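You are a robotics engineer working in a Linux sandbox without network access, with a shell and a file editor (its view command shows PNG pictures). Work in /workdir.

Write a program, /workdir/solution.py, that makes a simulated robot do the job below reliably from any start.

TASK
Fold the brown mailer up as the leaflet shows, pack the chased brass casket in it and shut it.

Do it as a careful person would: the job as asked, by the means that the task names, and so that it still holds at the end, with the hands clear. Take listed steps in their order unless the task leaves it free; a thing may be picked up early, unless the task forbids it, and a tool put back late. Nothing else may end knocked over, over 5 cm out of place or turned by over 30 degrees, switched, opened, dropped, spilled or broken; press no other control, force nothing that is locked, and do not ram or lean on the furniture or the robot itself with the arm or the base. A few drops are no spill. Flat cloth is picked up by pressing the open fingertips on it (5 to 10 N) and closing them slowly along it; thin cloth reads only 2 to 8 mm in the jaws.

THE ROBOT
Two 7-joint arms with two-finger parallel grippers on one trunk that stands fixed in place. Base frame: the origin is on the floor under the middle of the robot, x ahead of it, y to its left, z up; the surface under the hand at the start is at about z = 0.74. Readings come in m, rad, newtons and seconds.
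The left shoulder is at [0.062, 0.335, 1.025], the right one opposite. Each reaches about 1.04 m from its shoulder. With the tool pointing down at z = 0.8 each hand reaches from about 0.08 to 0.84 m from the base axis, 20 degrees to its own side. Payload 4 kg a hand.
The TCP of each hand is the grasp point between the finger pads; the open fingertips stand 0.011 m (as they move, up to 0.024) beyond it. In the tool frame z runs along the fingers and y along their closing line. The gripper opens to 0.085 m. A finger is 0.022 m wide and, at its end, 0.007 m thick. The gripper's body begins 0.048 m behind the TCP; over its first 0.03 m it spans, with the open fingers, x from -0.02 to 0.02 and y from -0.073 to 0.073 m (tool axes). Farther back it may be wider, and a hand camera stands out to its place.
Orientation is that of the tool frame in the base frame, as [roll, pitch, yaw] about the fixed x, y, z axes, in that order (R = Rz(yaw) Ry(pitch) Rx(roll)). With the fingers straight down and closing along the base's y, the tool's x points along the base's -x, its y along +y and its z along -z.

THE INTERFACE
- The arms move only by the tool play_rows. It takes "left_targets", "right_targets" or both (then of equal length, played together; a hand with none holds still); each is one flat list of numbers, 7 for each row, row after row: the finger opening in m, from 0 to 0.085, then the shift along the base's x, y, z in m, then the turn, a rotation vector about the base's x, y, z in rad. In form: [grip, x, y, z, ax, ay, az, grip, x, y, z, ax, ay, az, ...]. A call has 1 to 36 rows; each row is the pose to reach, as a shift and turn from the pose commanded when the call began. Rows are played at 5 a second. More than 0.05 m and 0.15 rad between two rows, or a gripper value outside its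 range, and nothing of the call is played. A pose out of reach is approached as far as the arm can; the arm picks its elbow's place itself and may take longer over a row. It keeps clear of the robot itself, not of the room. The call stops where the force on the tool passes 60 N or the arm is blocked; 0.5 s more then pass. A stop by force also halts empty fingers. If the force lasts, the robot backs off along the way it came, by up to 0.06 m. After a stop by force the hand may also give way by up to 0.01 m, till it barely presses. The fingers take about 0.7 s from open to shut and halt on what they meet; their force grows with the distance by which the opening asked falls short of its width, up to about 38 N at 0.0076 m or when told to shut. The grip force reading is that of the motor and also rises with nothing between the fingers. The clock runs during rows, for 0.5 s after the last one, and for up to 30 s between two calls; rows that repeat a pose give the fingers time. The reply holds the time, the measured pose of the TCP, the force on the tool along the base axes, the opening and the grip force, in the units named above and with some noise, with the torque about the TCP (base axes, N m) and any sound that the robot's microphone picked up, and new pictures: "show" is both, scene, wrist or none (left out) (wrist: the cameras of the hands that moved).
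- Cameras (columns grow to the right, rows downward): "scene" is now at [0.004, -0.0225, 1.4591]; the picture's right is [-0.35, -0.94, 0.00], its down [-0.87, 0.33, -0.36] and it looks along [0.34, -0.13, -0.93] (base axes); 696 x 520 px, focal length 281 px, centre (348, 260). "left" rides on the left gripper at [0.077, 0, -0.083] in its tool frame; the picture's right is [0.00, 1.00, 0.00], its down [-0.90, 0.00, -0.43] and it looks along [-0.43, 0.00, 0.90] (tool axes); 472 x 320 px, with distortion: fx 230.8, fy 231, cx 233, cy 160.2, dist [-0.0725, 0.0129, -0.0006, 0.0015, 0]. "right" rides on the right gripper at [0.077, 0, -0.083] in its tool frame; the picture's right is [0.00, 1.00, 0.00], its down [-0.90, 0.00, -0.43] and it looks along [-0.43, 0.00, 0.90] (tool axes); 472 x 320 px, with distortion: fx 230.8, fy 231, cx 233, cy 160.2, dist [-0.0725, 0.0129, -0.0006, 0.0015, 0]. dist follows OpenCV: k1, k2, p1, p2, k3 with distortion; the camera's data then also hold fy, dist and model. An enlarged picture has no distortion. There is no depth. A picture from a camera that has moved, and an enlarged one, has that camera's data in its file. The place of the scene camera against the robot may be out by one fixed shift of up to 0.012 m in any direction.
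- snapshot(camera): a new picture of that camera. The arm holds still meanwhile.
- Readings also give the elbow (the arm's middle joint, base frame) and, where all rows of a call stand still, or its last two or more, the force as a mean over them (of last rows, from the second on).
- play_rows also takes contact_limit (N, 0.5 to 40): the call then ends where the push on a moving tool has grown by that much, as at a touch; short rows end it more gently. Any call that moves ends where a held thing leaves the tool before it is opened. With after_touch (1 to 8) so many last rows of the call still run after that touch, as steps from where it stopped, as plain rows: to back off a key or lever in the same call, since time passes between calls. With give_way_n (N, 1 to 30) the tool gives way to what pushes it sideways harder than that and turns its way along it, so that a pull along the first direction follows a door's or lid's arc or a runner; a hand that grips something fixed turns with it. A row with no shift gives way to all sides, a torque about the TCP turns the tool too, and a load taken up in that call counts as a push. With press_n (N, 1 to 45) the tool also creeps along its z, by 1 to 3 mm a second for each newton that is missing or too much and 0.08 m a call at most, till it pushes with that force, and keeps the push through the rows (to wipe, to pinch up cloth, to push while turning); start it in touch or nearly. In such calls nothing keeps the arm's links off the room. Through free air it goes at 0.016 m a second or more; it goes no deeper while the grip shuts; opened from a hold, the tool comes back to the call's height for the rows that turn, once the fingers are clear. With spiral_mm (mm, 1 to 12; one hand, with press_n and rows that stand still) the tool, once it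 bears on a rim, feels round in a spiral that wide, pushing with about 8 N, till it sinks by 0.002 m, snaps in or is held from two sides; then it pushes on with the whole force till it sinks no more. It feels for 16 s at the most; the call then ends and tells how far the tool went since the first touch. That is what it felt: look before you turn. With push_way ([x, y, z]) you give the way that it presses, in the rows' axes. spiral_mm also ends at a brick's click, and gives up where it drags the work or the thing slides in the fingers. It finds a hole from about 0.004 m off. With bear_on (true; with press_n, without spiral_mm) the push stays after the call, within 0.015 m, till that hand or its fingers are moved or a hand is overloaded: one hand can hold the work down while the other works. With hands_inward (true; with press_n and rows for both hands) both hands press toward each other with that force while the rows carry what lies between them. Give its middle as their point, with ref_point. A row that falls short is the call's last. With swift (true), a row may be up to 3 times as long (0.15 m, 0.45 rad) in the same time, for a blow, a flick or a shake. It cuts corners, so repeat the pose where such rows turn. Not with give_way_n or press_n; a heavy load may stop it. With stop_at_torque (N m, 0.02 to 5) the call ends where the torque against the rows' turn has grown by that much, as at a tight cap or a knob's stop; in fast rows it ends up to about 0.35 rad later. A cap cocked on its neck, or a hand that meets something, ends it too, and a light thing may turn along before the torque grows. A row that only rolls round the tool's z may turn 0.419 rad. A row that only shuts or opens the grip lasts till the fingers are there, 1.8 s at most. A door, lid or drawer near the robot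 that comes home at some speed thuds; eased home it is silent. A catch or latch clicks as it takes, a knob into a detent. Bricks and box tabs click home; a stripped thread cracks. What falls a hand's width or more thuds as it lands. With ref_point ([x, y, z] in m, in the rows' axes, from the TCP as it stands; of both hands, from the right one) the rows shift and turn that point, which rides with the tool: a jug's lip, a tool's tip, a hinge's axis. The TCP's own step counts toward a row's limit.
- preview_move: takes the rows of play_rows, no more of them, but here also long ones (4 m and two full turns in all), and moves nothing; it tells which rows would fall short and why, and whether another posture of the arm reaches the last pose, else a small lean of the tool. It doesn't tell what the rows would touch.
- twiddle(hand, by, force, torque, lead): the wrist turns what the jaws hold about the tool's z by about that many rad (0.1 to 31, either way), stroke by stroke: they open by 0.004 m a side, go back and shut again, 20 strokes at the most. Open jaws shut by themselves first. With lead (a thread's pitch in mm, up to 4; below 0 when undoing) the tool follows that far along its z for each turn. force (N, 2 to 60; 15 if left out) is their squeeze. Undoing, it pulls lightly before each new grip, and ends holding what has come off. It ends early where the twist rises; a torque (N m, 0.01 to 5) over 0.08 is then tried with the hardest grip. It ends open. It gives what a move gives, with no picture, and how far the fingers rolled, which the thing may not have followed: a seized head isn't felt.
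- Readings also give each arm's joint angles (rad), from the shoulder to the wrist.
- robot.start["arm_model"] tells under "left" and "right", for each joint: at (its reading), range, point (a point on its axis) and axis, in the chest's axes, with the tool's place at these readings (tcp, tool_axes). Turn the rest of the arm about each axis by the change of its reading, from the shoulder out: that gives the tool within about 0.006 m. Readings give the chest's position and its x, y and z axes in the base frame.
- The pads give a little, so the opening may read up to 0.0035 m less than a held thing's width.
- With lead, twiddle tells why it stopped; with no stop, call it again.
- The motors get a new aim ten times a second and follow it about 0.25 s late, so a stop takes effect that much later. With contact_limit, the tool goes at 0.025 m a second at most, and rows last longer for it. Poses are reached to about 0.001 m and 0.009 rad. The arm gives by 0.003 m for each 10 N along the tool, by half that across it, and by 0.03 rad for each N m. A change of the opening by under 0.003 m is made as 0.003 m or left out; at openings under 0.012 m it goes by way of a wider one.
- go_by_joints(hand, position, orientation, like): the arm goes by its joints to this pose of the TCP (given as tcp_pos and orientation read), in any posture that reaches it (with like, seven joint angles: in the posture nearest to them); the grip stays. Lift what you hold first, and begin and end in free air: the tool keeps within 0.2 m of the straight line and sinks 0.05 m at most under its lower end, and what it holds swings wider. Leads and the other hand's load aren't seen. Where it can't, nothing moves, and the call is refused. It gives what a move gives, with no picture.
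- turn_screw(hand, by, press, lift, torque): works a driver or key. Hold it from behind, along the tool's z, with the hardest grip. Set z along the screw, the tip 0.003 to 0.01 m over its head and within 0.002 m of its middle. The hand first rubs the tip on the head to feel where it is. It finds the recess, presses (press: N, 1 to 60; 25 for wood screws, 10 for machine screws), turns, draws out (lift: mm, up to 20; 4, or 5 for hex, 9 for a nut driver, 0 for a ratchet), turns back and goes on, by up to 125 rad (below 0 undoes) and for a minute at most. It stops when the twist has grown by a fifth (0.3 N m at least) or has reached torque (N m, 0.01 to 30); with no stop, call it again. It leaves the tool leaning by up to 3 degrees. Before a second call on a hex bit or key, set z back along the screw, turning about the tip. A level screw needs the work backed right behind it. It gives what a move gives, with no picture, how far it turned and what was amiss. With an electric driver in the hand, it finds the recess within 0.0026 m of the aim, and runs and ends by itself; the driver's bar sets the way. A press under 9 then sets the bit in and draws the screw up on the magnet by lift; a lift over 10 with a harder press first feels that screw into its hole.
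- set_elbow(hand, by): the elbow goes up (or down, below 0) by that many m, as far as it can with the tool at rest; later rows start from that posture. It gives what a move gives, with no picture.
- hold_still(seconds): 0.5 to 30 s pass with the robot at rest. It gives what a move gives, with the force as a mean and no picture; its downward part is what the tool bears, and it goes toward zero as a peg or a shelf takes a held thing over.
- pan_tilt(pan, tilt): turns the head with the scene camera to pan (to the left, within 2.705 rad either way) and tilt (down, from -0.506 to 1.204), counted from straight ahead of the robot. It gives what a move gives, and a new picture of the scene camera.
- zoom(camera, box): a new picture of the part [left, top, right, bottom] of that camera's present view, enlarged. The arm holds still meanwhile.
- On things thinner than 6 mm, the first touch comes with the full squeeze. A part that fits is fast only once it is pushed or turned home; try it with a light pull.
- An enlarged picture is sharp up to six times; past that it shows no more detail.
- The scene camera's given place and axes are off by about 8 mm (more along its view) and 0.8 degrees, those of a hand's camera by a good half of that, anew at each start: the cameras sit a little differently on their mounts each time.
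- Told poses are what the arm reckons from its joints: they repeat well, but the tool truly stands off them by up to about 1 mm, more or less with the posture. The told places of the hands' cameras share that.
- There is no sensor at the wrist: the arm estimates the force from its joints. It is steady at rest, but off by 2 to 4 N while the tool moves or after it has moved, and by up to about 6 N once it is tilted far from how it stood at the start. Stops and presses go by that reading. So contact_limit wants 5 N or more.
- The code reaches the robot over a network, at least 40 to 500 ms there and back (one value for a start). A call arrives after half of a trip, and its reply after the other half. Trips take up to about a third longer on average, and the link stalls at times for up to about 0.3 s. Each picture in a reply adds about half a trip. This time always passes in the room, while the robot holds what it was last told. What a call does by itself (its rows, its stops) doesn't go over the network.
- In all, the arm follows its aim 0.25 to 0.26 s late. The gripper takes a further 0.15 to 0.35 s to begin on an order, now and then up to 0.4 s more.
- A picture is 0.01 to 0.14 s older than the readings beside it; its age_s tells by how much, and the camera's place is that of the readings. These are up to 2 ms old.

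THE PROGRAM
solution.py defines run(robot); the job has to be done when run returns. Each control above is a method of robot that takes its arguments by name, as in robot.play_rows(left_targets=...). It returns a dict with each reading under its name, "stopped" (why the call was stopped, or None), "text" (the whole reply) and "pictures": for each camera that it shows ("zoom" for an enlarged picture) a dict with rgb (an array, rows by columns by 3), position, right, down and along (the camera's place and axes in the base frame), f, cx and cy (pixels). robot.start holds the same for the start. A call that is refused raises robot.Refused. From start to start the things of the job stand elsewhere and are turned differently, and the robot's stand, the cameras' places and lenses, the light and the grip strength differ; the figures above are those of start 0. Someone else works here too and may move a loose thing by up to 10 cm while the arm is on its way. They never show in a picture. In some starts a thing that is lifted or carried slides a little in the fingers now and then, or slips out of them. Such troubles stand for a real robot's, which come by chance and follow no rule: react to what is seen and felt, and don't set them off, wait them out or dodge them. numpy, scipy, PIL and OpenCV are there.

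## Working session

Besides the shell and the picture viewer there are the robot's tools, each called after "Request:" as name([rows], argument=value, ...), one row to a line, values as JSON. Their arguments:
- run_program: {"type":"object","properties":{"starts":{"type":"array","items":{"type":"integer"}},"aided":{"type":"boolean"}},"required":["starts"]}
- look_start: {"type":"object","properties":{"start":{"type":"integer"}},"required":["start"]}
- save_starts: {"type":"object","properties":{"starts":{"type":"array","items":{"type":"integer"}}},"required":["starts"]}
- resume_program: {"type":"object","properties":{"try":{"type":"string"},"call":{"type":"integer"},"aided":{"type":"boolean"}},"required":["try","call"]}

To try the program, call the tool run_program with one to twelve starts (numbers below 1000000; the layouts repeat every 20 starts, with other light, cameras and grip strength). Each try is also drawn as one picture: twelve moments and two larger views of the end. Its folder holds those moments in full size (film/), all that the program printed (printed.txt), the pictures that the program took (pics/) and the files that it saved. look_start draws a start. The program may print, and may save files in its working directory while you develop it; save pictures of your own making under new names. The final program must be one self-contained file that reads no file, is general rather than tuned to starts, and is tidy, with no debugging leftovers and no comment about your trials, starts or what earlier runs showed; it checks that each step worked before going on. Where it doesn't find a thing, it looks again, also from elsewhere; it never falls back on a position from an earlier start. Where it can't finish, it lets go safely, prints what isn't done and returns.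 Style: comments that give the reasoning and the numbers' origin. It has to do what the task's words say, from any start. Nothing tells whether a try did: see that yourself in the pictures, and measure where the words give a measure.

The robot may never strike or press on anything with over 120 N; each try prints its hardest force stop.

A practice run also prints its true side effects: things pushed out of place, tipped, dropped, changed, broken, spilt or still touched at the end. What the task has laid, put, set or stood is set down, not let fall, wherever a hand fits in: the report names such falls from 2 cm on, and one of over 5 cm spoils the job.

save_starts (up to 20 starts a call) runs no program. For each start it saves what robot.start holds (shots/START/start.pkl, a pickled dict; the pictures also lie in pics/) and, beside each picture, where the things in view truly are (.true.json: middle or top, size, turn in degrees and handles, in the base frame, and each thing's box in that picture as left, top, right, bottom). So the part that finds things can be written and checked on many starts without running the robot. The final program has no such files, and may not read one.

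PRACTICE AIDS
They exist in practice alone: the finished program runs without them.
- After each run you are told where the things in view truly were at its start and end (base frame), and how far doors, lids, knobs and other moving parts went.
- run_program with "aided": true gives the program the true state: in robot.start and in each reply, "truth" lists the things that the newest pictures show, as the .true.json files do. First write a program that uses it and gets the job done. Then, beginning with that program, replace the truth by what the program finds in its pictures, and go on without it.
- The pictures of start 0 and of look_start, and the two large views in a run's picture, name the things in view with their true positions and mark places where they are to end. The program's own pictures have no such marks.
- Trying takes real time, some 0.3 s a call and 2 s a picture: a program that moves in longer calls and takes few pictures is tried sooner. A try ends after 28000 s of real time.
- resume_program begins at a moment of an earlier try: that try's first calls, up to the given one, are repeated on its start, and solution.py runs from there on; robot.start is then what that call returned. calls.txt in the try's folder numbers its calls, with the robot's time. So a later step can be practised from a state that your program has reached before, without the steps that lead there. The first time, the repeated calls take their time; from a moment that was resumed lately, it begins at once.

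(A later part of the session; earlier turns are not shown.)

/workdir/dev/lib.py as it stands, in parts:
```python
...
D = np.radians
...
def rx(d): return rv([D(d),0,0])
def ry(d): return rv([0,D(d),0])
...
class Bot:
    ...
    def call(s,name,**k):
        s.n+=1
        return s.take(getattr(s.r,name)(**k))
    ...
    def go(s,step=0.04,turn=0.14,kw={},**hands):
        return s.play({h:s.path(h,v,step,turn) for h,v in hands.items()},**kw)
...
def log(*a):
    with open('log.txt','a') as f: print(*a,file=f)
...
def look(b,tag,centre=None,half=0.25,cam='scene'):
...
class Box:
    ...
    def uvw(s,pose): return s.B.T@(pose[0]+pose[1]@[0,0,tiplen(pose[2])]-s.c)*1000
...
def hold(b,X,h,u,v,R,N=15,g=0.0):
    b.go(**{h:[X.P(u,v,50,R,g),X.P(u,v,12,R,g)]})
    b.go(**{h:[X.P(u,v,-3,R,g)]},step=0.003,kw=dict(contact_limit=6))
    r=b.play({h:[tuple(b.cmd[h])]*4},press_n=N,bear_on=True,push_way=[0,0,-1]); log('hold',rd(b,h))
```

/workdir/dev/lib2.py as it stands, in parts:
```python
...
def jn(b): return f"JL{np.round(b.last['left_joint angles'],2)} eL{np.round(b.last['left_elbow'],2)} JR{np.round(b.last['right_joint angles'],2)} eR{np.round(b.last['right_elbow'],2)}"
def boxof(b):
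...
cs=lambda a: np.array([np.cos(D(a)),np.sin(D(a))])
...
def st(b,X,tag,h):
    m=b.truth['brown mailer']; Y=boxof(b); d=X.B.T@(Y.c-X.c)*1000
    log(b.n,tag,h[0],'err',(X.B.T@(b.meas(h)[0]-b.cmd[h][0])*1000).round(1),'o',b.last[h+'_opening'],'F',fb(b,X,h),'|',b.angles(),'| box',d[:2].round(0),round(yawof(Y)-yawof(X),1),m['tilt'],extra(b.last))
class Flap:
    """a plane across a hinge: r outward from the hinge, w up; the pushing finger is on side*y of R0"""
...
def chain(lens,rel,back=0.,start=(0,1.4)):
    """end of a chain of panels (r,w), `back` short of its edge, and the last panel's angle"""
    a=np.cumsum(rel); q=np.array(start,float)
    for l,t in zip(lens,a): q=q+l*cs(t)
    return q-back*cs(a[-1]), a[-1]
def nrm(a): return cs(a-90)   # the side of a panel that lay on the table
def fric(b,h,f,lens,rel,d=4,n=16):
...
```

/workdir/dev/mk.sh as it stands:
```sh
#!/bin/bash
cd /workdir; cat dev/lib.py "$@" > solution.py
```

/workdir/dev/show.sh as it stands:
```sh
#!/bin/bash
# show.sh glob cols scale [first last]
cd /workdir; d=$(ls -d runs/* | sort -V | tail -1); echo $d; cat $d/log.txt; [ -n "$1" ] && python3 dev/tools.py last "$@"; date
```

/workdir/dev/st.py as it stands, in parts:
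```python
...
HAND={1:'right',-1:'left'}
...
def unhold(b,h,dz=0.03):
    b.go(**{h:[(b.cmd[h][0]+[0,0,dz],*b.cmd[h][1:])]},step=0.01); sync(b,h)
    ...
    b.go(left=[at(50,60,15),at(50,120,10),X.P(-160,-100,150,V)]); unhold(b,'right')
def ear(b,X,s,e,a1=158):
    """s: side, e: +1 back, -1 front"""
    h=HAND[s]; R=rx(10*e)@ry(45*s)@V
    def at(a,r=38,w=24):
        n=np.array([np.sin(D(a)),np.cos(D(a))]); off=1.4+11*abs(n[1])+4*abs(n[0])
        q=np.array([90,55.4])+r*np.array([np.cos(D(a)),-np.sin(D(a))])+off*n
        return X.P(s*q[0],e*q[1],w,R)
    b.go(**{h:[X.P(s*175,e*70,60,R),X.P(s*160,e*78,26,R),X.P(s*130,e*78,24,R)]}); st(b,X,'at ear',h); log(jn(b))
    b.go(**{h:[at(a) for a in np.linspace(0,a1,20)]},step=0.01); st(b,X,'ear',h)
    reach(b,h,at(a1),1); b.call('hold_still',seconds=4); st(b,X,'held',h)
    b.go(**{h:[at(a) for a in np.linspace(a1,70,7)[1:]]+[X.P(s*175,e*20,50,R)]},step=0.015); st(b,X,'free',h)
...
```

View /workdir/runs/027_start0/film.png

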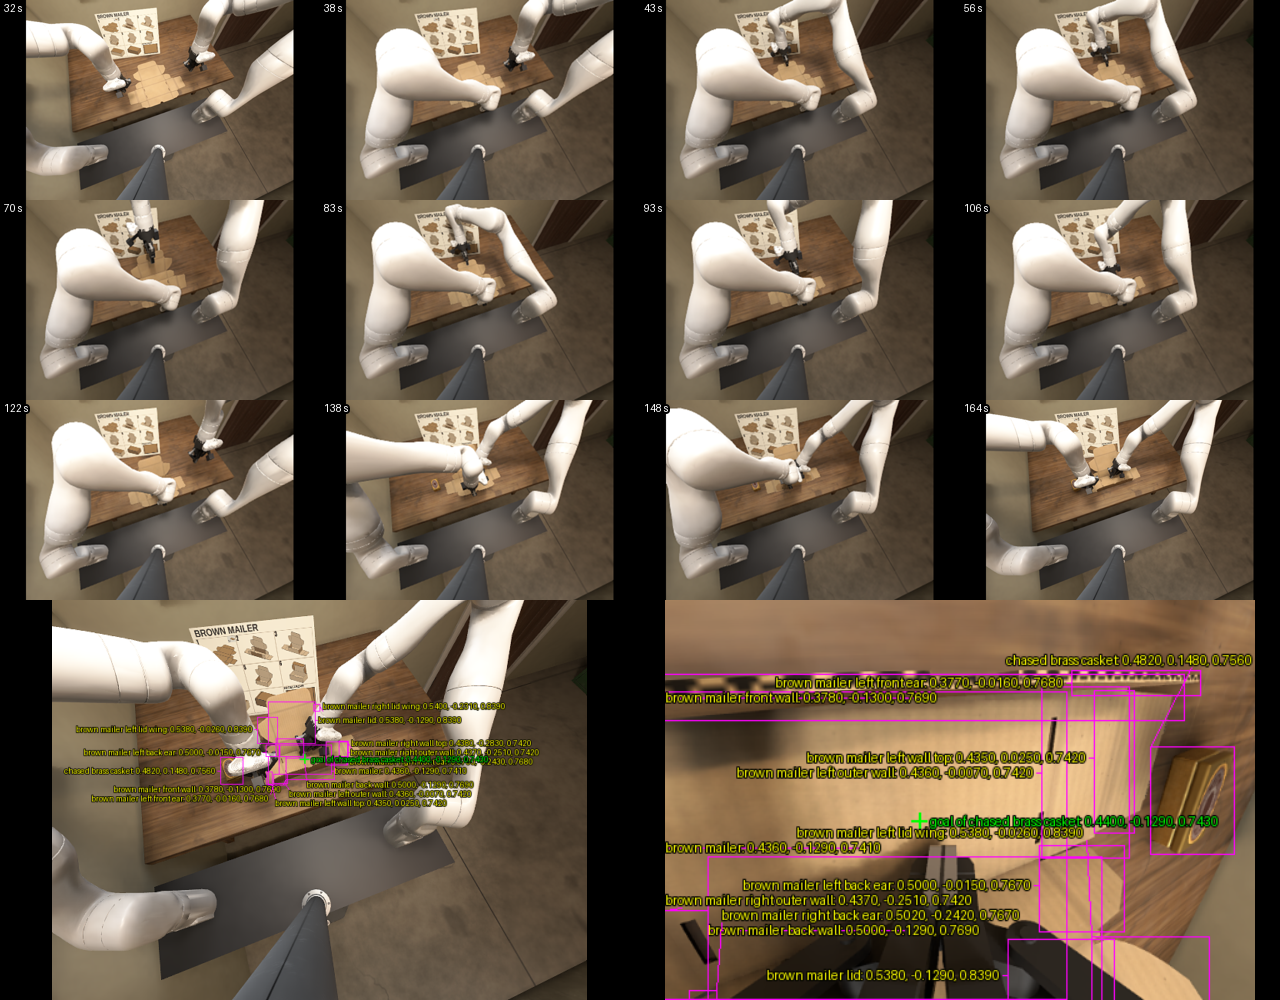

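```bash
cd /workdir; python3 - <<'E'
s=open('dev/st.py').read()
s=s[:s.index('def ear(')]
s+='''def ang(b,n): return b.truth[n].get('now',0)
SD={1:'right',-1:'left'}; END={1:'back',-1:'front'}
def touch(P,n,R,depth=18):
    """tip centre of the shut fingers that touch, with their last `depth` mm, the plane through P with normal n"""
    pts=np.array([(x,y*(7+6*z/30),-z) for x in (-11,11) for y in (-1,1) for z in (0,depth)])@R.T
    return P+n*(1.4-(pts@n).min())
def ear(b,X,s,e,a1=142,r=34,hgt=34):
    """s: side, e: +1 back, -1 front"""
    h=HAND[s]; R=rx(8 if e>0 else 0)@ry((20 if s>0 else 14)*s)@V; B0=ang(b,END[e]+' wall')
    def at(a,back=0,up=0):
        B=B0+np.interp(a,[0,60,110,150],[0,4,-3,-9])
        d=np.array([0,e*np.cos(D(B)),np.sin(D(B))]); m=np.array([0,-e*np.sin(D(B)),np.cos(D(B))]); uu=np.array([s,0,0.])
        P=np.array([s*90,e*54,1.4])+hgt*d+r*(np.cos(D(a))*uu+np.sin(D(a))*m); n=np.sin(D(a))*uu-np.cos(D(a))*m
        return X.P(*(touch(P,n,R)+back*n+[0,0,up]),R)
    p=X.uvw(at(0,8))
    b.go(**{h:[X.P(s*185,e*40,80,R),X.P(s*175,p[1],p[2],R),at(0,8)]}); st(b,X,'at ear',h); log(jn(b))
    b.go(**{h:[at(a) for a in np.linspace(0,90,10)]},step=0.012); st(b,X,'90',h)
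    b.go(**{h:[at(a) for a in np.linspace(90,a1,8)]},step=0.012); st(b,X,'ear',h)
    b.call('hold_still',seconds=3); st(b,X,'held',h)
    b.go(**{h:[at(a) for a in np.linspace(a1,65,7)[1:]]+[X.P(s*170,e*20,70,R)]},step=0.015); st(b,X,'free',h)
def ears(b,X,s):
    o=HAND[-s]; Rh=ry(-12*s)@V
    b.go(**{HAND[s]:[X.P(s*200,-20,130,ry(14*s)@V)]})
    b.go(**{o:[X.P(-s*120,-10,120,Rh),X.P(-s*25,0,90,Rh)]})
    hold(b,X,o,-s*25,0,Rh,N=30)
    ear(b,X,s,1); ear(b,X,s,-1)
    b.go(**{HAND[s]:[X.P(s*200,-20,130,ry(14*s)@V)]}); unhold(b,o); b.go(**{o:[X.P(-s*25,0,100,Rh),X.P(-s*200,-20,130,Rh)]})
'''
open('dev/st.py','w').write(s)
E
cat > dev/r.py <<'E'
def run(robot):
    b=Bot(robot); look(b,'begin',centre=[0.44,-0.13,0.74]); X=boxof(b)
    b.go(right=[X.P(10,0,110,ry(20)@V)])
    ears(b,X,1); look(b,'right ears'); X=boxof(b)
    ears(b,X,-1); look(b,'left ears'); X=boxof(b); log('CALL',b.n)
E
dev/mk.sh dev/lib2.py dev/kin.py dev/st.py dev/r.py
```

```text
(no output)
```

Request:
resume_program(try="027_start0", call=73, aided=true)

```text
start 0: the program ran to its end; ended at 251 s after 41 calls; force stops 0; side effects: none; picture: runs/028_start0/film.png
truly, at the start (base frame, m): brown mailer middle [0.385, -0.175, 0.741], turned -42.0 degrees; chased brass casket middle [0.482, 0.148, 0.756], turned -176.0 degrees; brown mailer inside top [0.387, -0.172, 0.743], turned -42.0 degrees; brown mailer right inner wall middle [0.522, -0.299, 0.741], turned to 0.0 degrees (shut 90.0, open 0.0); brown mailer right wall top middle [0.499, -0.278, 0.741], turned to 0.0 degrees (shut 90.0, open 0.0); brown mailer right outer wall middle [0.475, -0.256, 0.741], turned to -0.0 degrees (shut 90.0, open 0.0); brown mailer right front ear middle [0.415, -0.311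, 0.741], turned to -0.0 degrees (shut 90.0, open 0.0); brown mailer right back ear middle [0.523, -0.19, 0.741], turned to 0.0 degrees (shut 90.0, open 0.0); brown mailer right lid wing middle [0.571, -0.122, 0.741], turned to 0.0 degrees (shut 90.0, open 0.0); brown mailer tuck flap middle [0.546, 0.004, 0.741], turned to -0.0 degrees (shut 90.0, open 0.0); brown mailer front wall middle [0.33, -0.236, 0.741], turned to 0.0 degrees (shut 90.0, open 0.0); brown mailer back wall middle [0.44, -0.113, 0.741], turned to -0.0 degrees (shut 90.0, open 0.0); brown mailer left lid wing middle [0.418, 0.016, 0.741], turned to 0.0 degrees (shut 90.0, open 0.0); brown mailer lid middle [0.494, -0.053, 0.741], turned to -0.0 degrees (shut 90.0, open 0.0); leaflet middle [0.798, -0.084, 0.873], turned -101.0 degrees; brown mailer left back ear middle [0.355, -0.038, 0.741], turned to 0.0 degrees (shut 90.0, open 0.0)
truly, at the end (base frame, m): brown mailer middle [0.441, -0.13, 0.741], turned -87.0 degrees; chased brass casket middle [0.482, 0.148, 0.756], turned -176.0 degrees; brown mailer inside top [0.445, -0.129, 0.743], turned -87.0 degrees; brown mailer left inner wall middle [0.432, 0.055, 0.742], turned to -0.0 degrees (shut 90.0, open 0.0); brown mailer right inner wall middle [0.45, -0.315, 0.742], turned to -0.0 degrees (shut 90.0, open 0.0); brown mailer right wall top middle [0.448, -0.283, 0.742], turned to 0.2 degrees (shut 90.0, open 0.0); brown mailer left wall top middle [0.433, 0.024, 0.742], turned to 0.1 degrees (shut 90.0, open 0.0); brown mailer right front ear middle [0.402, -0.223, 0.776], turned to 85.4 degrees (shut 90.0, open 0.0); brown mailer left front ear middle [0.393, -0.039, 0.776], turned to 83.9 degrees (shut 90.0, open 0.0); brown mailer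 right back ear middle [0.49, -0.221, 0.776], turned to 81.6 degrees (shut 90.0, open 0.0); brown mailer right outer wall middle [0.447, -0.252, 0.742], turned to 0.0 degrees (shut 90.0, open 0.0); brown mailer left outer wall middle [0.435, -0.008, 0.742], turned to 0.0 degrees (shut 90.0, open 0.0); brown mailer left back ear middle [0.481, -0.034, 0.776], turned to 81.6 degrees (shut 90.0, open 0.0); brown mailer right lid wing middle [0.559, -0.227, 0.833], turned to -1.5 degrees (shut 90.0, open 0.0); brown mailer left lid wing middle [0.55, -0.022, 0.833], turned to -1.5 degrees (shut 90.0, open 0.0); brown mailer front wall middle [0.376, -0.133, 0.767], turned to 66.5 degrees (shut 90.0, open 0.0)
truly, parts that move: brown mailer right inner wall turns from 90 (shut) to 0 (open) degrees: 0 at the start, 0 to 0 on the way, -0 at the end; brown mailer right wall top turns from 90 (shut) to 0 (open) degrees: 0 at the start, 0 to 0.2 on the way, 0.2 at the end; brown mailer right outer wall turns from 90 (shut) to 0 (open) degrees: -0 at the start, -0 to 5.5 on the way, 0 at the end; brown mailer right front ear turns from 90 (shut) to 0 (open) degrees: -0 at the start, -8.8 to 149.7 on the way, 85.4 at the end; brown mailer right back ear turns from 90 (shut) to 0 (open) degrees: 0 at the start, -16.8 to 143.9 on the way, 81.6 at the end; brown mailer right lid wing turns from 90 (shut) to 0 (open) degrees: 0 at the start, -1.5 to 0 on the way, -1.5 at the end; brown mailer tuck flap turns from 90 (shut) to 0 (open) degrees: -0 at the start, -0 to 6.9 on the way, -0 at the end; brown mailer front wall turns from 90 (shut) to 0 (open) degrees: 0 at the start, 0 to 139 on the way, 66.5 at the end
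```

```bash
cd /workdir; dev/show.sh '*zoom' 3 0.8 | cut -c1-250
```

```text
runs/028_start0
2 begin BW=71 FW=82 LBE=-4 LFE=-1 L=-15 RBE=-4 RFE=-1 [0.436, -0.129, 0.741] -90.0 0
hold l p[ 0.4362 -0.0994  0.7662] F[-7.3  9.3 30.4] o0.0
9 at ear r err [ 0.3 -0.1 -0.1] o 0.0 F [-1.2 -0.3 -0.8] | BW=66 FW=82 LBE=-4 LFE=-1 L=-15 RBE=-3 RFE=-1 RLW=-2 | box [1. 1.] 0.3 0 
JL[ 0.45  0.94 -0.56  1.56  0.52  0.64  1.96] eL[0.37 0.19 1.28] JR[-0.67  0.95 -0.92  1.89  0.72  0.54  2.6 ] eR[ 0.32 -0.55  1.27]
10 90 r err [-0.2 -0.6 -0.2] o 0.0 F [ 2.  -0.4 -0.8] | BW=89 FW=82 LBE=-4 LFE=-1 L=-15 RBE=96 RFE=-1 RLW=-2 | box [1. 1.] 0.2 0 
11 ear r err [-0.1  0.2 -0.3] o 0.0 F [ 0.7 -1.9 -0.2] | BW=68 FW=82 LBE=-4 LFE=-1 L=-15 RBE=144 RFE=-1 RLW=-2 | box [1. 1.] 0.2 0 
12 held r err [ 0.1 -0.1 -0.4] o 0.0 F [ 0.6 -1.9 -0.2] | BW=68 FW=82 LBE=-4 LFE=-1 L=-15 RBE=143 RFE=-1 RLW=-2 | box [1. 1.] 0.2 0 
13 free r err [-0.1 -0.1  0.1] o 0.0 F [-0.3 -1.   0.1] | BW=67 FW=82 LBE=-4 LFE=-1 L=-15 RBE=82 RFE=-1 RLW=-2 | box [1. 2.] 0.1 0 
14 at ear r err [-0.  -0.4  0. ] o 0.0 F [-0.5 -0.8 -0.7] | BW=67 FW=82 LBE=-4 LFE=-1 L=-15 RBE=82 RFE=-1 | box [1. 2.] 0.1 0 
JL[ 0.45  0.94 -0.56  1.55  0.52  0.64  1.96] eL[0.37 0.19 1.28] JR[-0.79  0.78 -0.94  2.31  0.7   0.39  2.5 ] eR[ 0.26 -0.54  1.33]
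15 90 r err [ 1.1 -0.2 -0.8] o 0.0 F [ 4.5 -0.9 -1.1] | BW=67 FW=92 LBE=-4 LFE=-1 L=-16 RBE=82 RFE=106 | box [1. 6.] 2.4 0 
16 ear r err [-0.3  0.1  0.1] o 0.0 F [ 0.2 -0.3  1.2] | BW=67 FW=68 LBE=-4 LFE=-1 L=-16 RBE=82 RFE=150 | box [1. 6.] 2.4 0 
17 held r err [-0.3  0.1 -0.2] o 0.0 F [ 0.1 -0.2  1.4] | BW=67 FW=68 LBE=-4 LFE=-1 L=-16 RBE=82 RFE=150 | box [1. 6.] 2.4 0 
18 free r err [-0.1 -0.5 -0. ] o 0.0 F [-0.2 -1.  -0.1] | BW=67 FW=67 LBE=-4 LFE=-1 L=-16 RBE=82 RFE=85 | box [1. 6.] 2.4 0 
22 right ears FW=67 LBE=-4 LFE=-1 RBE=82 RFE=85 RLW=-2 [0.44, -0.13, 0.741] -87.0 0
hold r p[ 0.4424 -0.1606  0.766 ] F[-5.7 -3.8 29.2] o0.0
28 at ear l err [-1.   0.3  0.6] o 0.0 F [-0.4 -0.3 -1. ] | BW=62 FW=67 LBE=-3 LLW=-2 L=-16 RBE=82 RFE=85 RLW=-2 | box [-0.  0.] -0.1 0 
JL[ 0.2   0.86 -0.55  1.67  0.6   0.51  2.08] eL[0.37 0.27 1.3 ] JR[-0.26  0.86 -0.79  2.    0.77  0.53  2.2 ] eR[ 0.36 -0.42  1.3 ]
29 90 l err [-1.2 -0.7 -0.3] o 0.0 F [-3.2  0.4 -0.7] | BW=89 FW=67 LBE=92 LFE=-1 LLW=-2 L=-16 RBE=82 RFE=85 | box [-0.  0.] -0.1 0 
30 ear l err [-0.5 -0.7  0.4] o 0.0 F [-0.8 -1.5  1.3] | BW=66 FW=67 LBE=145 LFE=-1 LLW=-2 L=-16 RBE=82 RFE=85 | box [-0.  0.] -0.1 0 
31 held l err [-1.  -0.5  0.6] o 0.0 F [-0.7 -1.4  1.6] | BW=66 FW=67 LBE=143 LFE=-1 LLW=-2 L=-16 RBE=82 RFE=85 | box [-0.  0.] -0.1 0 
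32 free l err [-0.8 -0.7  0.5] o 0.0 F [ 0.2 -0.2  0. ] | BW=64 FW=67 LBE=82 LFE=-1 LLW=-2 L=-16 RBE=82 RFE=85 | box [-0.  0.] -0.1 0 
33 at ear l err [-0.7  0.4 -0.6] o 0.0 F [ 0.7  0.3 -0.5] | BW=64 FW=67 LBE=82 LFE=-1 L=-16 RBE=82 RFE=85 RLW=-2 | box [-0.  0.] -0.1 0 
JL[ 0.38  0.69 -0.52  2.06  0.5   0.31  1.86] eL[0.31 0.24 1.35] JR[-0.26  0.86 -0.78  2.    0.78  0.52  2.2 ] eR[ 0.36 -0.42  1.3 ]
34 90 l err [-0.8  1.2 -0.1] o 0.0 F [-2.4 -0.6  0.5] | BW=64 FW=89 LBE=82 LFE=95 L=-16 RBE=82 RFE=85 RLW=-2 | box [-0.  0.] -0.1 0 
35 ear l err [-1.2  0.1 -0.4] o 0.0 F [-0.3  0.4 -0.4] | BW=64 FW=67 LBE=82 LFE=146 L=-16 RBE=82 RFE=85 RLW=-2 | box [-0.  0.] -0.1 0 
36 held l err [-1.3  0.1 -0.4] o 0.0 F [-0.3  0.4 -0.3] | BW=64 FW=66 LBE=82 LFE=146 L=-16 RBE=82 RFE=85 RLW=-2 | box [-0.  0.] -0.1 0 
37 free l err [-0.7 -0.6  0.1] o 0.0 F [ 0.5 -1.  -0.9] | BW=64 FW=66 LBE=82 LFE=84 L=-16 RBE=82 RFE=85 RLW=-2 | box [-0.  0.] -0.1 0 
41 left ears FW=66 LBE=82 LFE=84 LLW=-2 RBE=82 RFE=85 RLW=-2 [0.441, -0.13, 0.741] -87.0 0
CALL 41
/workdir/runs/028_start0 4
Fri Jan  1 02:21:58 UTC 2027
```

```bash
cd /workdir
cat > dev/s2.py <<'E'
def upright(b,X,s,e,B1=93):
    h=HAND[s]; B0=ang(b,END[e]+' wall'); a=ang(b,f'{SD[s]} {END[e]} ear')
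    def at(B,g,a,up=0):
        d=np.array([0,e*np.cos(D(B)),np.sin(D(B))]); m=np.array([0,-e*np.sin(D(B)),np.cos(D(B))])
        P=np.array([s*(90+30*np.cos(D(a))),e*54,1.4])+(36+up)*d+30*m
        return X.P(*P,rx(e*(B-80))@V,g)
    b.go(**{h:[at(B0,.025,a,50),at(B0,.025,a)]},step=0.02)
    b.go(**{h:[at(B0,0,a)]*3}); st(b,X,'pinch',h)
    b.go(**{h:[at(B,0,np.interp(B,[B0,B1],[a,88])) for B in np.linspace(B0,B1,8)]+[at(B1,0,88)]*5}); st(b,X,'up',h)
    b.go(**{h:[at(B1,0.02,88)]*3+[at(B1,0.02,88,45)]},step=0.02); st(b,X,'let go',h)
def side_lift(b,X,s):
    h=HAND[s]; f=Flap(X,(93*s,0),(s,0),V); lens=(57,7,56.4)
    b.go(**{h:[f.at(127,100,7)]})
    w0=fric(b,h,f,lens,(30,5,5),n=8); top=chain(lens,(30,5,5))[0]
    b.go(**{h:[f.at(130,top[1]-5,10),f.at(135,top[1]+20,15)]},step=0.012); st(b,X,'free',h)
E
cat > dev/r.py <<'E'
def run(robot):
    b=Bot(robot); look(b,'begin',centre=[0.44,-0.13,0.74]); X=boxof(b)
    s=1; o=HAND[-s]; Rh=ry(-13*s)@V
    b.go(**{o:[X.P(-s*120,-10,120,Rh),X.P(-s*30,0,100,Rh)]})
    hold(b,X,o,-s*30,0,Rh,N=30)
    upright(b,X,s,1); upright(b,X,s,-1); log('CALL',b.n)
    side_lift(b,X,s); look(b,'lifted'); log('CALL',b.n)
E
dev/mk.sh dev/lib2.py dev/kin.py dev/st.py dev/s2.py dev/r.py; tail -1 runs/028_start0/calls.txt
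```

```text
114 250.3 s zoom
```

Request:
resume_program(try="028_start0", call=114, aided=true)

```text
start 0: the program ran to its end; ended at 294 s after 22 calls; force stops 0; side effects: mailer is still touched; picture: runs/029_start0/film.png
truly, at the start (base frame, m): brown mailer middle [0.385, -0.175, 0.741], turned -42.0 degrees; chased brass casket middle [0.482, 0.148, 0.756], turned -176.0 degrees; brown mailer inside top [0.387, -0.172, 0.743], turned -42.0 degrees; brown mailer right inner wall middle [0.522, -0.299, 0.741], turned to 0.0 degrees (shut 90.0, open 0.0); brown mailer right wall top middle [0.499, -0.278, 0.741], turned to 0.0 degrees (shut 90.0, open 0.0); brown mailer right outer wall middle [0.475, -0.256, 0.741], turned to -0.0 degrees (shut 90.0, open 0.0); brown mailer right front ear middle [0.415, -0.311, 0.741], turned to -0.0 degrees (shut 90.0, open 0.0); brown mailer right back ear middle [0.523, -0.19, 0.741], turned to 0.0 degrees (shut 90.0, open 0.0); brown mailer right lid wing middle [0.571, -0.122, 0.741], turned to 0.0 degrees (shut 90.0, open 0.0); brown mailer tuck flap middle [0.546, 0.004, 0.741], turned to -0.0 degrees (shut 90.0, open 0.0); brown mailer front wall middle [0.33, -0.236, 0.741], turned to 0.0 degrees (shut 90.0, open 0.0); brown mailer back wall middle [0.44, -0.113, 0.741], turned to -0.0 degrees (shut 90.0, open 0.0); brown mailer left lid wing middle [0.418, 0.016, 0.741], turned to 0.0 degrees (shut 90.0, open 0.0); brown mailer lid middle [0.494, -0.053, 0.741], turned to -0.0 degrees (shut 90.0, open 0.0); leaflet middle [0.798, -0.084, 0.873], turned -101.0 degrees; brown mailer left back ear middle [0.355, -0.038, 0.741], turned to 0.0 degrees (shut 90.0, open 0.0)
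truly, at the end (base frame, m): brown mailer middle [0.442, -0.133, 0.741], turned -87.0 degrees; chased brass casket middle [0.482, 0.148, 0.756], turned -176.0 degrees; brown mailer inside top [0.446, -0.133, 0.743], turned -87.0 degrees; brown mailer left front ear middle [0.404, -0.042, 0.772], turned to 83.9 degrees (shut 90.0, open 0.0); brown mailer left back ear middle [0.474, -0.038, 0.772], turned to 81.6 degrees (shut 90.0, open 0.0); brown mailer back wall middle [0.501, -0.13, 0.77], turned to 79.4 degrees (shut 90.0, open 0.0); brown mailer front wall middle [0.384, -0.135, 0.769], turned to 82.0 degrees (shut 90.0, open 0.0); brown mailer left outer wall middle [0.437, -0.011, 0.742], turned to 0.0 degrees (shut 90.0, open 0.0); brown mailer right inner wall middle [0.451, -0.318, 0.742], turned to -1.0 degrees (shut 90.0, open 0.0); brown mailer left wall top middle [0.435, 0.021, 0.742], turned to 0.1 degrees (shut 90.0, open 0.0); brown mailer lid middle [0.53, -0.129, 0.845], turned to -15.6 degrees (shut 90.0, open 0.0); brown mailer right wall top middle [0.449, -0.286, 0.742], turned to -0.9 degrees (shut 90.0, open 0.0); brown mailer right front ear middle [0.412, -0.226, 0.772], turned to 85.4 degrees (shut 90.0, open 0.0); brown mailer right back ear middle [0.482, -0.224, 0.772], turned to 81.7 degrees (shut 90.0, open 0.0); brown mailer left lid wing middle [0.526, -0.026, 0.845], turned to -1.5 degrees (shut 90.0, open 0.0); brown mailer right lid wing middle [0.535, -0.231, 0.845], turned to -1.4 degrees (shut 90.0, open 0.0)
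truly, parts that move: brown mailer right inner wall turns from 90 (shut) to 0 (open) degrees: 0 at the start, -1 to 10.1 on the way, -1 at the end; brown mailer right wall top turns from 90 (shut) to 0 (open) degrees: 0 at the start, -0.9 to 10.5 on the way, -0.9 at the end; brown mailer right outer wall turns from 90 (shut) to 0 (open) degrees: -0 at the start, -0 to 4.6 on the way, 1 at the end; brown mailer right front ear turns from 90 (shut) to 0 (open) degrees: -0 at the start, -1 to 149.7 on the way, 85.4 at the end; brown mailer right back ear turns from 90 (shut) to 0 (open) degrees: 0 at the start, -4.4 to 143.9 on the way, 81.7 at the end; brown mailer right lid wing turns from 90 (shut) to 0 (open) degrees: 0 at the start, -1.5 to 0 on the way, -1.4 at the end; brown mailer tuck flap turns from 90 (shut) to 0 (open) degrees: -0 at the start, -0 to -0 on the way, -0 at the end; brown mailer front wall turns from 90 (shut) to 0 (open) degrees: 0 at the start, 0 to 92.5 on the way, 82 at the end
```

```bash
cd /workdir; dev/show.sh '*zoom' 3 0.8 | cut -c1-250
```

```text
runs/029_start0
2 begin FW=66 LBE=82 LFE=84 LLW=-2 RBE=82 RFE=85 RLW=-2 [0.441, -0.13, 0.741] -87.0 0
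hold l p[ 0.4404 -0.094   0.766 ] F[-5.5  8.8 29.9] o0.0
8 pinch r err [-1.9 -0.8 -0. ] o 0.0029 F [-1.5 -2.2  0.9] | BW=64 FW=66 LBE=82 LFE=84 L=-16 RBE=90 RFE=85 RLW=-2 | box [2. 0.] -0.2 0 
9 up r err [ 0.7  1.1 -0.1] o 0.0029 F [2.6 2.6 1.1] | BW=92 FW=66 LBE=82 LFE=84 L=-16 RBE=90 RFE=85 RLW=-1 | box [2. 2.] 0.2 0 
10 let go r err [ 0.7 -0.7 -1.1] o 0.02 F [ 0.1 -1.4 -0.8] | BW=80 FW=66 LBE=82 LFE=84 LLW=-2 L=-16 RBE=82 RFE=85 RLW=-1 | box [2. 2.] 0.2 0 
12 pinch r err [ 0.7 -0.2 -0.5] o 0.0029 F [ 0.5  0.4 -1. ] | BW=80 FW=66 LBE=82 LFE=84 LLW=-2 L=-16 RBE=82 RFE=90 | box [2. 2.] 0.3 0 
13 up r err [ 1.9 -2.1  1.1] o 0.0029 F [ 2.7 -5.4  4.8] | BW=79 FW=92 LBE=82 LFE=84 L=-16 RBE=82 RFE=90 RLW=-1 | box [3. 1.] -0.1 0 
14 let go r err [ 0.2 -0.6  0. ] o 0.02 F [ 0.2 -0.4  0.2] | BW=79 FW=82 LBE=82 LFE=84 LLW=-2 L=-16 RBE=82 RFE=85 RLW=-1 | box [3. 1.] -0.1 0 
CALL 14
18 in w0=0.1 r err [4.5 0.2 1.2] o 0.0508 F [ 7.3 -1.2  2.1] | BW=79 FW=82 LBE=82 LFE=84 LLW=-2 L=-16 RBE=82 RFE=85 | box [3. 1.] -0.1 0 
19 arc r err [ 2.7  0.3 -0.4] o 0.0508 F [ 4.6 -1.4 -0.7] | BW=79 FW=82 LBE=82 LFE=84 L=-16 RBE=82 RFE=85 RIW=10 RLW=-1 ROW=5 RWT=10 | box [3. 1.] -0.1 0 
20 arc r err [0.5 0.6 0.8] o 0.0501 F [-1.2 -0.9  0. ] | BW=79 FW=82 LBE=82 LFE=84 L=-16 RBE=82 RFE=85 RIW=-1 RLW=-1 ROW=1 | box [3. 1.] -0.1 0 
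21 free r err [1.1 0.6 0.4] o 0.0501 F [-0.5  0.6 -1.3] | BW=79 FW=82 LBE=82 LFE=84 LLW=-2 L=-16 RBE=82 RFE=85 RIW=-1 RLW=-1 | box [3. 1.] -0.1 0 
22 lifted BW=79 FW=82 LBE=82 LFE=84 LLW=-2 L=-16 RBE=82 RFE=85 RIW=-1 RLW=-1 [0.442, -0.133, 0.741] -87.0 0
CALL 22
/workdir/runs/029_start0 3
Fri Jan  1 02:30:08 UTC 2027
```

```bash
cd /workdir; python3 - <<'E'
s=open('dev/s2.py').read()
s=s[:s.index('def side_lift')]
s+='''SL=(57,7,56.4)
def side_lift(b,X,s):
    h=HAND[s]; f=Flap(X,(93*s,0),(s,0),V); rel=(8,24,24)
    b.go(**{h:[f.at(127,100,7)]})
    w0=fric(b,h,f,SL,rel,n=8); top=chain(SL,rel)[0]
    b.call('hold_still',seconds=1.5); st(b,X,'held',h)
    b.go(**{h:[f.at(128,top[1]-5,10),f.at(128,10,12),f.at(128,w0+2,12)]},step=0.012); st(b,X,'free',h)
    def pose(root,phi,t,sd,g=0.05):
        q,a=chain(SL,(root,(phi-root)/2,(phi-root)/2))
        return f.at(*(q-sd*cs(max(a,90-t))+1.4*nrm(a)),t,g)
    b.go(**{h:[pose(3,20,14,20)]},step=0.004); st(b,X,'under',h)
    b.go(**{h:[pose(np.interp(p,[20,75],[3,10]),p,15,22) for p in np.linspace(20,75,14)]},step=0.01); st(b,X,'raised',h)
    def grip(root,phi,g=0.0):
        q,a=chain(SL,(root,(phi-root)/2,(phi-root)/2),back=22)
        return X.P(s*(93+q[0]),0,q[1],ry(s*(90-phi))@V,g)
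    b.go(**{h:[grip(10,75,0.012),grip(10,75)]+[grip(10,75)]*3},step=0.006); st(b,X,'pinched',h)
    for r0,r1 in ((10,50),(50,93)):
        b.go(**{h:[grip(r,np.interp(r,[10,93],[75,108])) for r in np.linspace(r0,r1,10)]},step=0.01); st(b,X,'root',h)
    b.call('hold_still',seconds=3); st(b,X,'held',h)
    b.go(**{h:[grip(r,np.interp(r,[10,93],[75,108])) for r in np.linspace(93,62,6)]},step=0.01)
    p=grip(62,96,0.03); b.go(**{h:[p]*3+[(p[0]+[0,0,0.04],*p[1:])]}); st(b,X,'let go',h)
'''
open('dev/s2.py','w').write(s)
E
cat > dev/r.py <<'E'
def run(robot):
    b=Bot(robot); look(b,'begin',centre=[0.44,-0.13,0.74]); X=boxof(b)
    side_lift(b,X,1); look(b,'lifted'); log('CALL',b.n)
E
dev/mk.sh dev/lib2.py dev/kin.py dev/st.py dev/s2.py dev/r.py
```

```text
(no output)
```

Request:
resume_program(try="029_start0", call=128, aided=true)

```text
start 0: the program ran to its end; ended at 318 s after 19 calls; force stops 0; side effects: mailer is still touched; picture: runs/030_start0/film.png
truly, at the start (base frame, m): brown mailer middle [0.385, -0.175, 0.741], turned -42.0 degrees; chased brass casket middle [0.482, 0.148, 0.756], turned -176.0 degrees; brown mailer inside top [0.387, -0.172, 0.743], turned -42.0 degrees; brown mailer right inner wall middle [0.522, -0.299, 0.741], turned to 0.0 degrees (shut 90.0, open 0.0); brown mailer right wall top middle [0.499, -0.278, 0.741], turned to 0.0 degrees (shut 90.0, open 0.0); brown mailer right outer wall middle [0.475, -0.256, 0.741], turned to -0.0 degrees (shut 90.0, open 0.0); brown mailer right front ear middle [0.415, -0.311, 0.741], turned to -0.0 degrees (shut 90.0, open 0.0); brown mailer right back ear middle [0.523, -0.19, 0.741], turned to 0.0 degrees (shut 90.0, open 0.0); brown mailer right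 lid wing middle [0.571, -0.122, 0.741], turned to 0.0 degrees (shut 90.0, open 0.0); brown mailer tuck flap middle [0.546, 0.004, 0.741], turned to -0.0 degrees (shut 90.0, open 0.0); brown mailer front wall middle [0.33, -0.236, 0.741], turned to 0.0 degrees (shut 90.0, open 0.0); brown mailer back wall middle [0.44, -0.113, 0.741], turned to -0.0 degrees (shut 90.0, open 0.0); brown mailer left lid wing middle [0.418, 0.016, 0.741], turned to 0.0 degrees (shut 90.0, open 0.0); brown mailer lid middle [0.494, -0.053, 0.741], turned to -0.0 degrees (shut 90.0, open 0.0); leaflet middle [0.798, -0.084, 0.873], turned -101.0 degrees; brown mailer left back ear middle [0.355, -0.038, 0.741], turned to 0.0 degrees (shut 90.0, open 0.0)
truly, at the end (base frame, m): brown mailer middle [0.443, -0.136, 0.741], turned -88.0 degrees; chased brass casket middle [0.482, 0.148, 0.756], turned -176.0 degrees; brown mailer inside top [0.447, -0.135, 0.743], turned -88.0 degrees; brown mailer left front ear middle [0.404, -0.045, 0.772], turned to 83.9 degrees (shut 90.0, open 0.0); brown mailer left back ear middle [0.476, -0.041, 0.773], turned to 81.6 degrees (shut 90.0, open 0.0); brown mailer back wall middle [0.503, -0.133, 0.77], turned to 77.8 degrees (shut 90.0, open 0.0); brown mailer front wall middle [0.385, -0.138, 0.769], turned to 81.3 degrees (shut 90.0, open 0.0); brown mailer right inner wall middle [0.449, -0.276, 0.818], turned to 4.1 degrees (shut 90.0, open 0.0); brown mailer left outer wall middle [0.438, -0.014, 0.742], turned to 0.9 degrees (shut 90.0, open 0.0); brown mailer right lid wing middle [0.539, -0.234, 0.844], turned to -1.4 degrees (shut 90.0, open 0.0); brown mailer right wall top middle [0.449, -0.267, 0.788], turned to 20.3 degrees (shut 90.0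, open 0.0); brown mailer left wall top middle [0.436, 0.018, 0.742], turned to 0.1 degrees (shut 90.0, open 0.0); brown mailer lid middle [0.533, -0.132, 0.844], turned to -15.6 degrees (shut 90.0, open 0.0); brown mailer right back ear middle [0.484, -0.227, 0.773], turned to 81.7 degrees (shut 90.0, open 0.0); brown mailer right front ear middle [0.412, -0.229, 0.772], turned to 85.4 degrees (shut 90.0, open 0.0); brown mailer right outer wall middle [0.448, -0.247, 0.763], turned to 49.6 degrees (shut 90.0, open 0.0)
truly, parts that move: brown mailer right inner wall turns from 90 (shut) to 0 (open) degrees: 0 at the start, -1.6 to 16.2 on the way, 4.1 at the end; brown mailer right wall top turns from 90 (shut) to 0 (open) degrees: 0 at the start, 0 to 42.3 on the way, 20.3 at the end; brown mailer right outer wall turns from 90 (shut) to 0 (open) degrees: -0 at the start, -0 to 91.7 on the way, 49.6 at the end; brown mailer right front ear turns from 90 (shut) to 0 (open) degrees: -0 at the start, -0 to 99.8 on the way, 85.4 at the end; brown mailer right back ear turns from 90 (shut) to 0 (open) degrees: 0 at the start, 0 to 96.8 on the way, 81.7 at the end; brown mailer right lid wing turns from 90 (shut) to 0 (open) degrees: 0 at the start, -1.5 to 0 on the way, -1.4 at the end; brown mailer tuck flap turns from 90 (shut) to 0 (open) degrees: -0 at the start, -0 to -0 on the way, -0 at the end; brown mailer front wall turns from 90 (shut) to 0 (open) degrees: 0 at the start, 0 to 92.5 on the way, 81.3 at the end
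```

```bash
cd /workdir; dev/show.sh '*zoom' 3 0.8 | cut -c1-250
```

```text
runs/030_start0
2 begin BW=79 FW=82 LBE=82 LFE=84 LLW=-2 L=-16 RBE=82 RFE=85 RLW=-1 [0.442, -0.133, 0.741] -87.0 0
6 in w0=0.3 r err [2.6 1.2 1.2] o 0.0504 F [3.4 0.  4.1] | BW=79 FW=82 LBE=82 LFE=84 LLW=-2 L=-16 RBE=82 RFE=85 | box [ 0. -0.] -0.0 0 
7 arc r err [ 2.5  0.5 -0.3] o 0.0504 F [ 3.9  0.3 -0.6] | BW=79 FW=82 LBE=82 LFE=84 L=-16 RBE=82 RFE=85 RIW=7 RLW=-1 ROW=6 RWT=7 | box [ 0. -0.] -0.0 0 
8 arc r err [ 0.7 -0.1 -0.7] o 0.0501 F [ 1.3  0.5 -0.9] | BW=79 FW=82 LBE=82 LFE=84 L=-16 RBE=82 RFE=85 RIW=-2 RLW=-1 RWT=7 | box [ 0. -0.] -0.0 0 
9 held r err [ 0.8 -0.2 -0.6] o 0.0501 F [ 1.2  0.6 -1. ] | BW=79 FW=82 LBE=82 LFE=84 L=-16 RBE=82 RFE=85 RIW=-2 RLW=-1 RWT=7 | box [ 0. -0.] -0.0 0 
10 free r err [ 0.5 -0.5 -0.1] o 0.0501 F [1.  0.5 1.1] | BW=79 FW=82 LBE=82 LFE=84 LLW=-2 L=-16 RBE=82 RFE=85 RIW=-2 RWT=7 | box [ 0. -0.] -0.0 0 
11 under r err [5.  0.6 0.1] o 0.0508 F [ 7.2 -0.4 -0.2] | BW=79 FW=82 LBE=82 LFE=84 LLW=-2 L=-16 RBE=82 RFE=85 RWT=8 | box [ 0. -0.] -0.0 0 
12 raised r err [0.3 0.  0.2] o 0.0501 F [ 2.8 -0.9  0.4] | BW=79 FW=82 LBE=82 LFE=84 L=-16 RBE=82 RFE=85 RIW=14 RLW=-1 ROW=15 RWT=42 | box [0. 0.] 0.1 0 
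13 pinched r err [-2.3  0.2 -0.6] o 0.0029 F [-4.7  0.4 -0.4] | BW=79 FW=82 LBE=82 LFE=84 L=-16 RBE=82 RFE=85 RIW=16 RLW=-1 ROW=15 RWT=42 | box [0. 0.] 0.1 0 
14 root r err [-1.4 -0.1 -3.6] o 0.0029 F [-2.5  0.  -9.6] | BW=79 FW=82 LBE=82 LFE=84 L=-16 RBE=82 RFE=85 RIW=10 RLW=-1 ROW=54 RWT=26 | box [ 1. -0.] -0.3 0 
15 root r err [ 3.4  0.1 -1. ] o 0.0029 F [ 5.6 -1.1 -9.6] | BW=78 FW=82 LBE=82 LFE=84 LOW=2 L=-16 RBE=95 RFE=97 RIW=1 RLW=-1 ROW=91 RWT=14 | box [2. 0.] -0.2 2 
16 held r err [ 2.5  0.6 -0.6] o 0.0029 F [ 5.6 -1.2 -8.5] | BW=78 FW=81 LBE=82 LFE=84 LOW=2 L=-16 RBE=97 RFE=100 RLW=-1 ROW=92 RWT=14 | box [2. 1.] -0.0 2 
18 let go r err [ 1.  -0.3  0.3] o 0.03 F [ 0.2 -0.7 -1.4] | BW=78 FW=81 LBE=82 LFE=84 L=-16 RBE=82 RFE=85 RIW=4 RLW=-1 ROW=50 RWT=20 | box [3. 1.] -0.0 0 
19 lifted BW=78 FW=81 LBE=82 LFE=84 L=-16 RBE=82 RFE=85 RIW=4 RLW=-1 ROW=50 RWT=20 [0.443, -0.136, 0.741] -88.0 0
CALL 19
/workdir/runs/030_start0 2
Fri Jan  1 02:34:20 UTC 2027
```

```bash
cd /workdir; cat >> dev/s2.py <<'E'
def die(X,s,root,phi,t,r=36,back=0,extra=0,shut=False):
    J1=np.array([0,1.4])+57*cs(root); J2=J1+7*cs(root+(phi-root)*0.52)
    y=cs(-t); n=nrm(phi)
    I=J2+r*cs(phi)+(1.4+back+max(0,n@y)*6)*n
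    m=nrm(root); g=max(y@(J1-I)+1.4,(1.4-m@(I-[0,1.4]))/(m@y) if phi>165 else 0)+extra
    g=0 if shut else max(g,0)
    q=I+y*g/2
    return X.P(s*(93+q[0]),0,q[1],ry(s*t)@V,g/1000)
def roll(b,X,s):
    h=HAND[s]; root=ang(b,SD[s]+' outer wall'); phi=root+ang(b,SD[s]+' wall top')+ang(b,SD[s]+' inner wall')
    p=die(X,s,root,phi,20,back=12,extra=25)
    b.go(**{h:[(p[0]+[0,0,0.05],*p[1:]),p]}); st(b,X,'behind',h)
    K=np.array([(root,phi,20,12,25),(root+5,phi+25,20,0,25),(60,130,22,0,18),(65,160,25,0,8),(78,180,25,0,0),(88,195,20,0,0),(89,215,12,0,0),(89,240,4,0,0),(89,258,0,0,0),(89,268,0,0,0)],float)
    for k0,k1 in zip(K,K[1:]):
        ks=[k0+(k1-k0)*t for t in np.linspace(0,1,6)[1:]]
        b.go(**{h:[die(X,s,k[0],k[1],k[2],back=k[3],extra=k[4]) for k in ks]},step=0.01); st(b,X,f'die {k1[:2]} g={b.cmd[h][2]:.4f}',h)
        if k1[1] in (180,215,258): b.call('snapshot',camera=h)
    p=X.P(s*89.5,0,22,V,0); b.go(**{h:[p]*5}); st(b,X,'pinch',h); b.call('snapshot',camera=h)
    log('CALL',b.n)
    b.go(**{h:[X.P(s*89.5,0,22,V,0.03)]*4+[X.P(s*89.5,0,100,V,0.03)]}); st(b,X,'let go',h); b.call('snapshot',camera=h)
E
cat > dev/r.py <<'E'
def run(robot):
    b=Bot(robot); look(b,'begin',centre=[0.44,-0.13,0.74]); X=boxof(b)
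    roll(b,X,1); look(b,'rolled'); log('CALL',b.n)
E
dev/mk.sh dev/lib2.py dev/kin.py dev/st.py dev/s2.py dev/r.py; tail -1 runs/030_start0/calls.txt
```

```text
147 318.2 s zoom
```

Request:
resume_program(try="030_start0", call=147, aided=true)

```text
start 0: the program ran to its end; ended at 345 s after 20 calls; force stops 0; side effects: mailer is still touched; picture: runs/031_start0/film.png
truly, at the start (base frame, m): brown mailer middle [0.385, -0.175, 0.741], turned -42.0 degrees; chased brass casket middle [0.482, 0.148, 0.756], turned -176.0 degrees; brown mailer inside top [0.387, -0.172, 0.743], turned -42.0 degrees; brown mailer right inner wall middle [0.522, -0.299, 0.741], turned to 0.0 degrees (shut 90.0, open 0.0); brown mailer right wall top middle [0.499, -0.278, 0.741], turned to 0.0 degrees (shut 90.0, open 0.0); brown mailer right outer wall middle [0.475, -0.256, 0.741], turned to -0.0 degrees (shut 90.0, open 0.0); brown mailer right front ear middle [0.415, -0.311, 0.741], turned to -0.0 degrees (shut 90.0, open 0.0); brown mailer right back ear middle [0.523, -0.19, 0.741], turned to 0.0 degrees (shut 90.0, open 0.0); brown mailer right lid wing middle [0.571, -0.122, 0.741], turned to 0.0 degrees (shut 90.0, open 0.0); brown mailer tuck flap middle [0.546, 0.004, 0.741], turned to -0.0 degrees (shut 90.0, open 0.0); brown mailer front wall middle [0.33, -0.236, 0.741], turned to 0.0 degrees (shut 90.0, open 0.0); brown mailer back wall middle [0.44, -0.113, 0.741], turned to -0.0 degrees (shut 90.0, open 0.0); brown mailer left lid wing middle [0.418, 0.016, 0.741], turned to 0.0 degrees (shut 90.0, open 0.0); brown mailer lid middle [0.494, -0.053, 0.741], turned to -0.0 degrees (shut 90.0, open 0.0); leaflet middle [0.798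, -0.084, 0.873], turned -101.0 degrees; brown mailer left back ear middle [0.355, -0.038, 0.741], turned to 0.0 degrees (shut 90.0, open 0.0)
truly, at the end (base frame, m): brown mailer middle [0.443, -0.136, 0.741], turned -87.0 degrees; chased brass casket middle [0.482, 0.148, 0.756], turned -176.0 degrees; brown mailer inside top [0.447, -0.135, 0.743], turned -87.0 degrees; brown mailer right inner wall middle [0.447, -0.238, 0.805], turned to 67.1 degrees (shut 90.0, open 0.0); brown mailer left back ear middle [0.474, -0.041, 0.772], turned to 81.6 degrees (shut 90.0, open 0.0); brown mailer left front ear middle [0.404, -0.045, 0.772], turned to 83.9 degrees (shut 90.0, open 0.0); brown mailer back wall middle [0.502, -0.133, 0.77], turned to 80.3 degrees (shut 90.0, open 0.0); brown mailer front wall middle [0.385, -0.138, 0.769], turned to 80.8 degrees (shut 90.0, open 0.0); brown mailer right wall top middle [0.449, -0.263, 0.79], turned to 36.3 degrees (shut 90.0, open 0.0); brown mailer left outer wall middle [0.438, -0.014, 0.742], turned to 0.9 degrees (shut 90.0, open 0.0); brown mailer right lid wing middle [0.534, -0.235, 0.846], turned to -1.4 degrees (shut 90.0, open 0.0); brown mailer right front ear middle [0.412, -0.229, 0.772], turned to 85.4 degrees (shut 90.0, open 0.0); brown mailer right back ear middle [0.483, -0.227, 0.772], turned to 81.7 degrees (shut 90.0, open 0.0); brown mailer right outer wall middle [0.448, -0.246, 0.764], turned to 52.8 degrees (shut 90.0, open 0.0); brown mailer left wall top middle [0.436, 0.018, 0.742], turned to 0.1 degrees (shut 90.0, open 0.0); brown mailer lid middle [0.529, -0.132, 0.845], turned to -15.6 degrees (shut 90.0, open 0.0)
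truly, parts that move: brown mailer right inner wall turns from 90 (shut) to 0 (open) degrees: 0 at the start, -1.6 to 114 on the way, 67.1 at the end; brown mailer right wall top turns from 90 (shut) to 0 (open) degrees: 0 at the start, 0 to 70.5 on the way, 36.3 at the end; brown mailer right outer wall turns from 90 (shut) to 0 (open) degrees: -0 at the start, -0 to 92.8 on the way, 52.8 at the end; brown mailer right front ear turns from 90 (shut) to 0 (open) degrees: -0 at the start, -0 to 107.5 on the way, 85.4 at the end; brown mailer right back ear turns from 90 (shut) to 0 (open) degrees: 0 at the start, 0 to 103.1 on the way, 81.7 at the end; brown mailer right lid wing turns from 90 (shut) to 0 (open) degrees: 0 at the start, -1.4 to 0 on the way, -1.4 at the end; brown mailer tuck flap turns from 90 (shut) to 0 (open) degrees: -0 at the start, -0 to -0 on the way, -0 at the end; brown mailer front wall turns from 90 (shut) to 0 (open) degrees: 0 at the start, 0 to 82 on the way, 80.8 at the end
```

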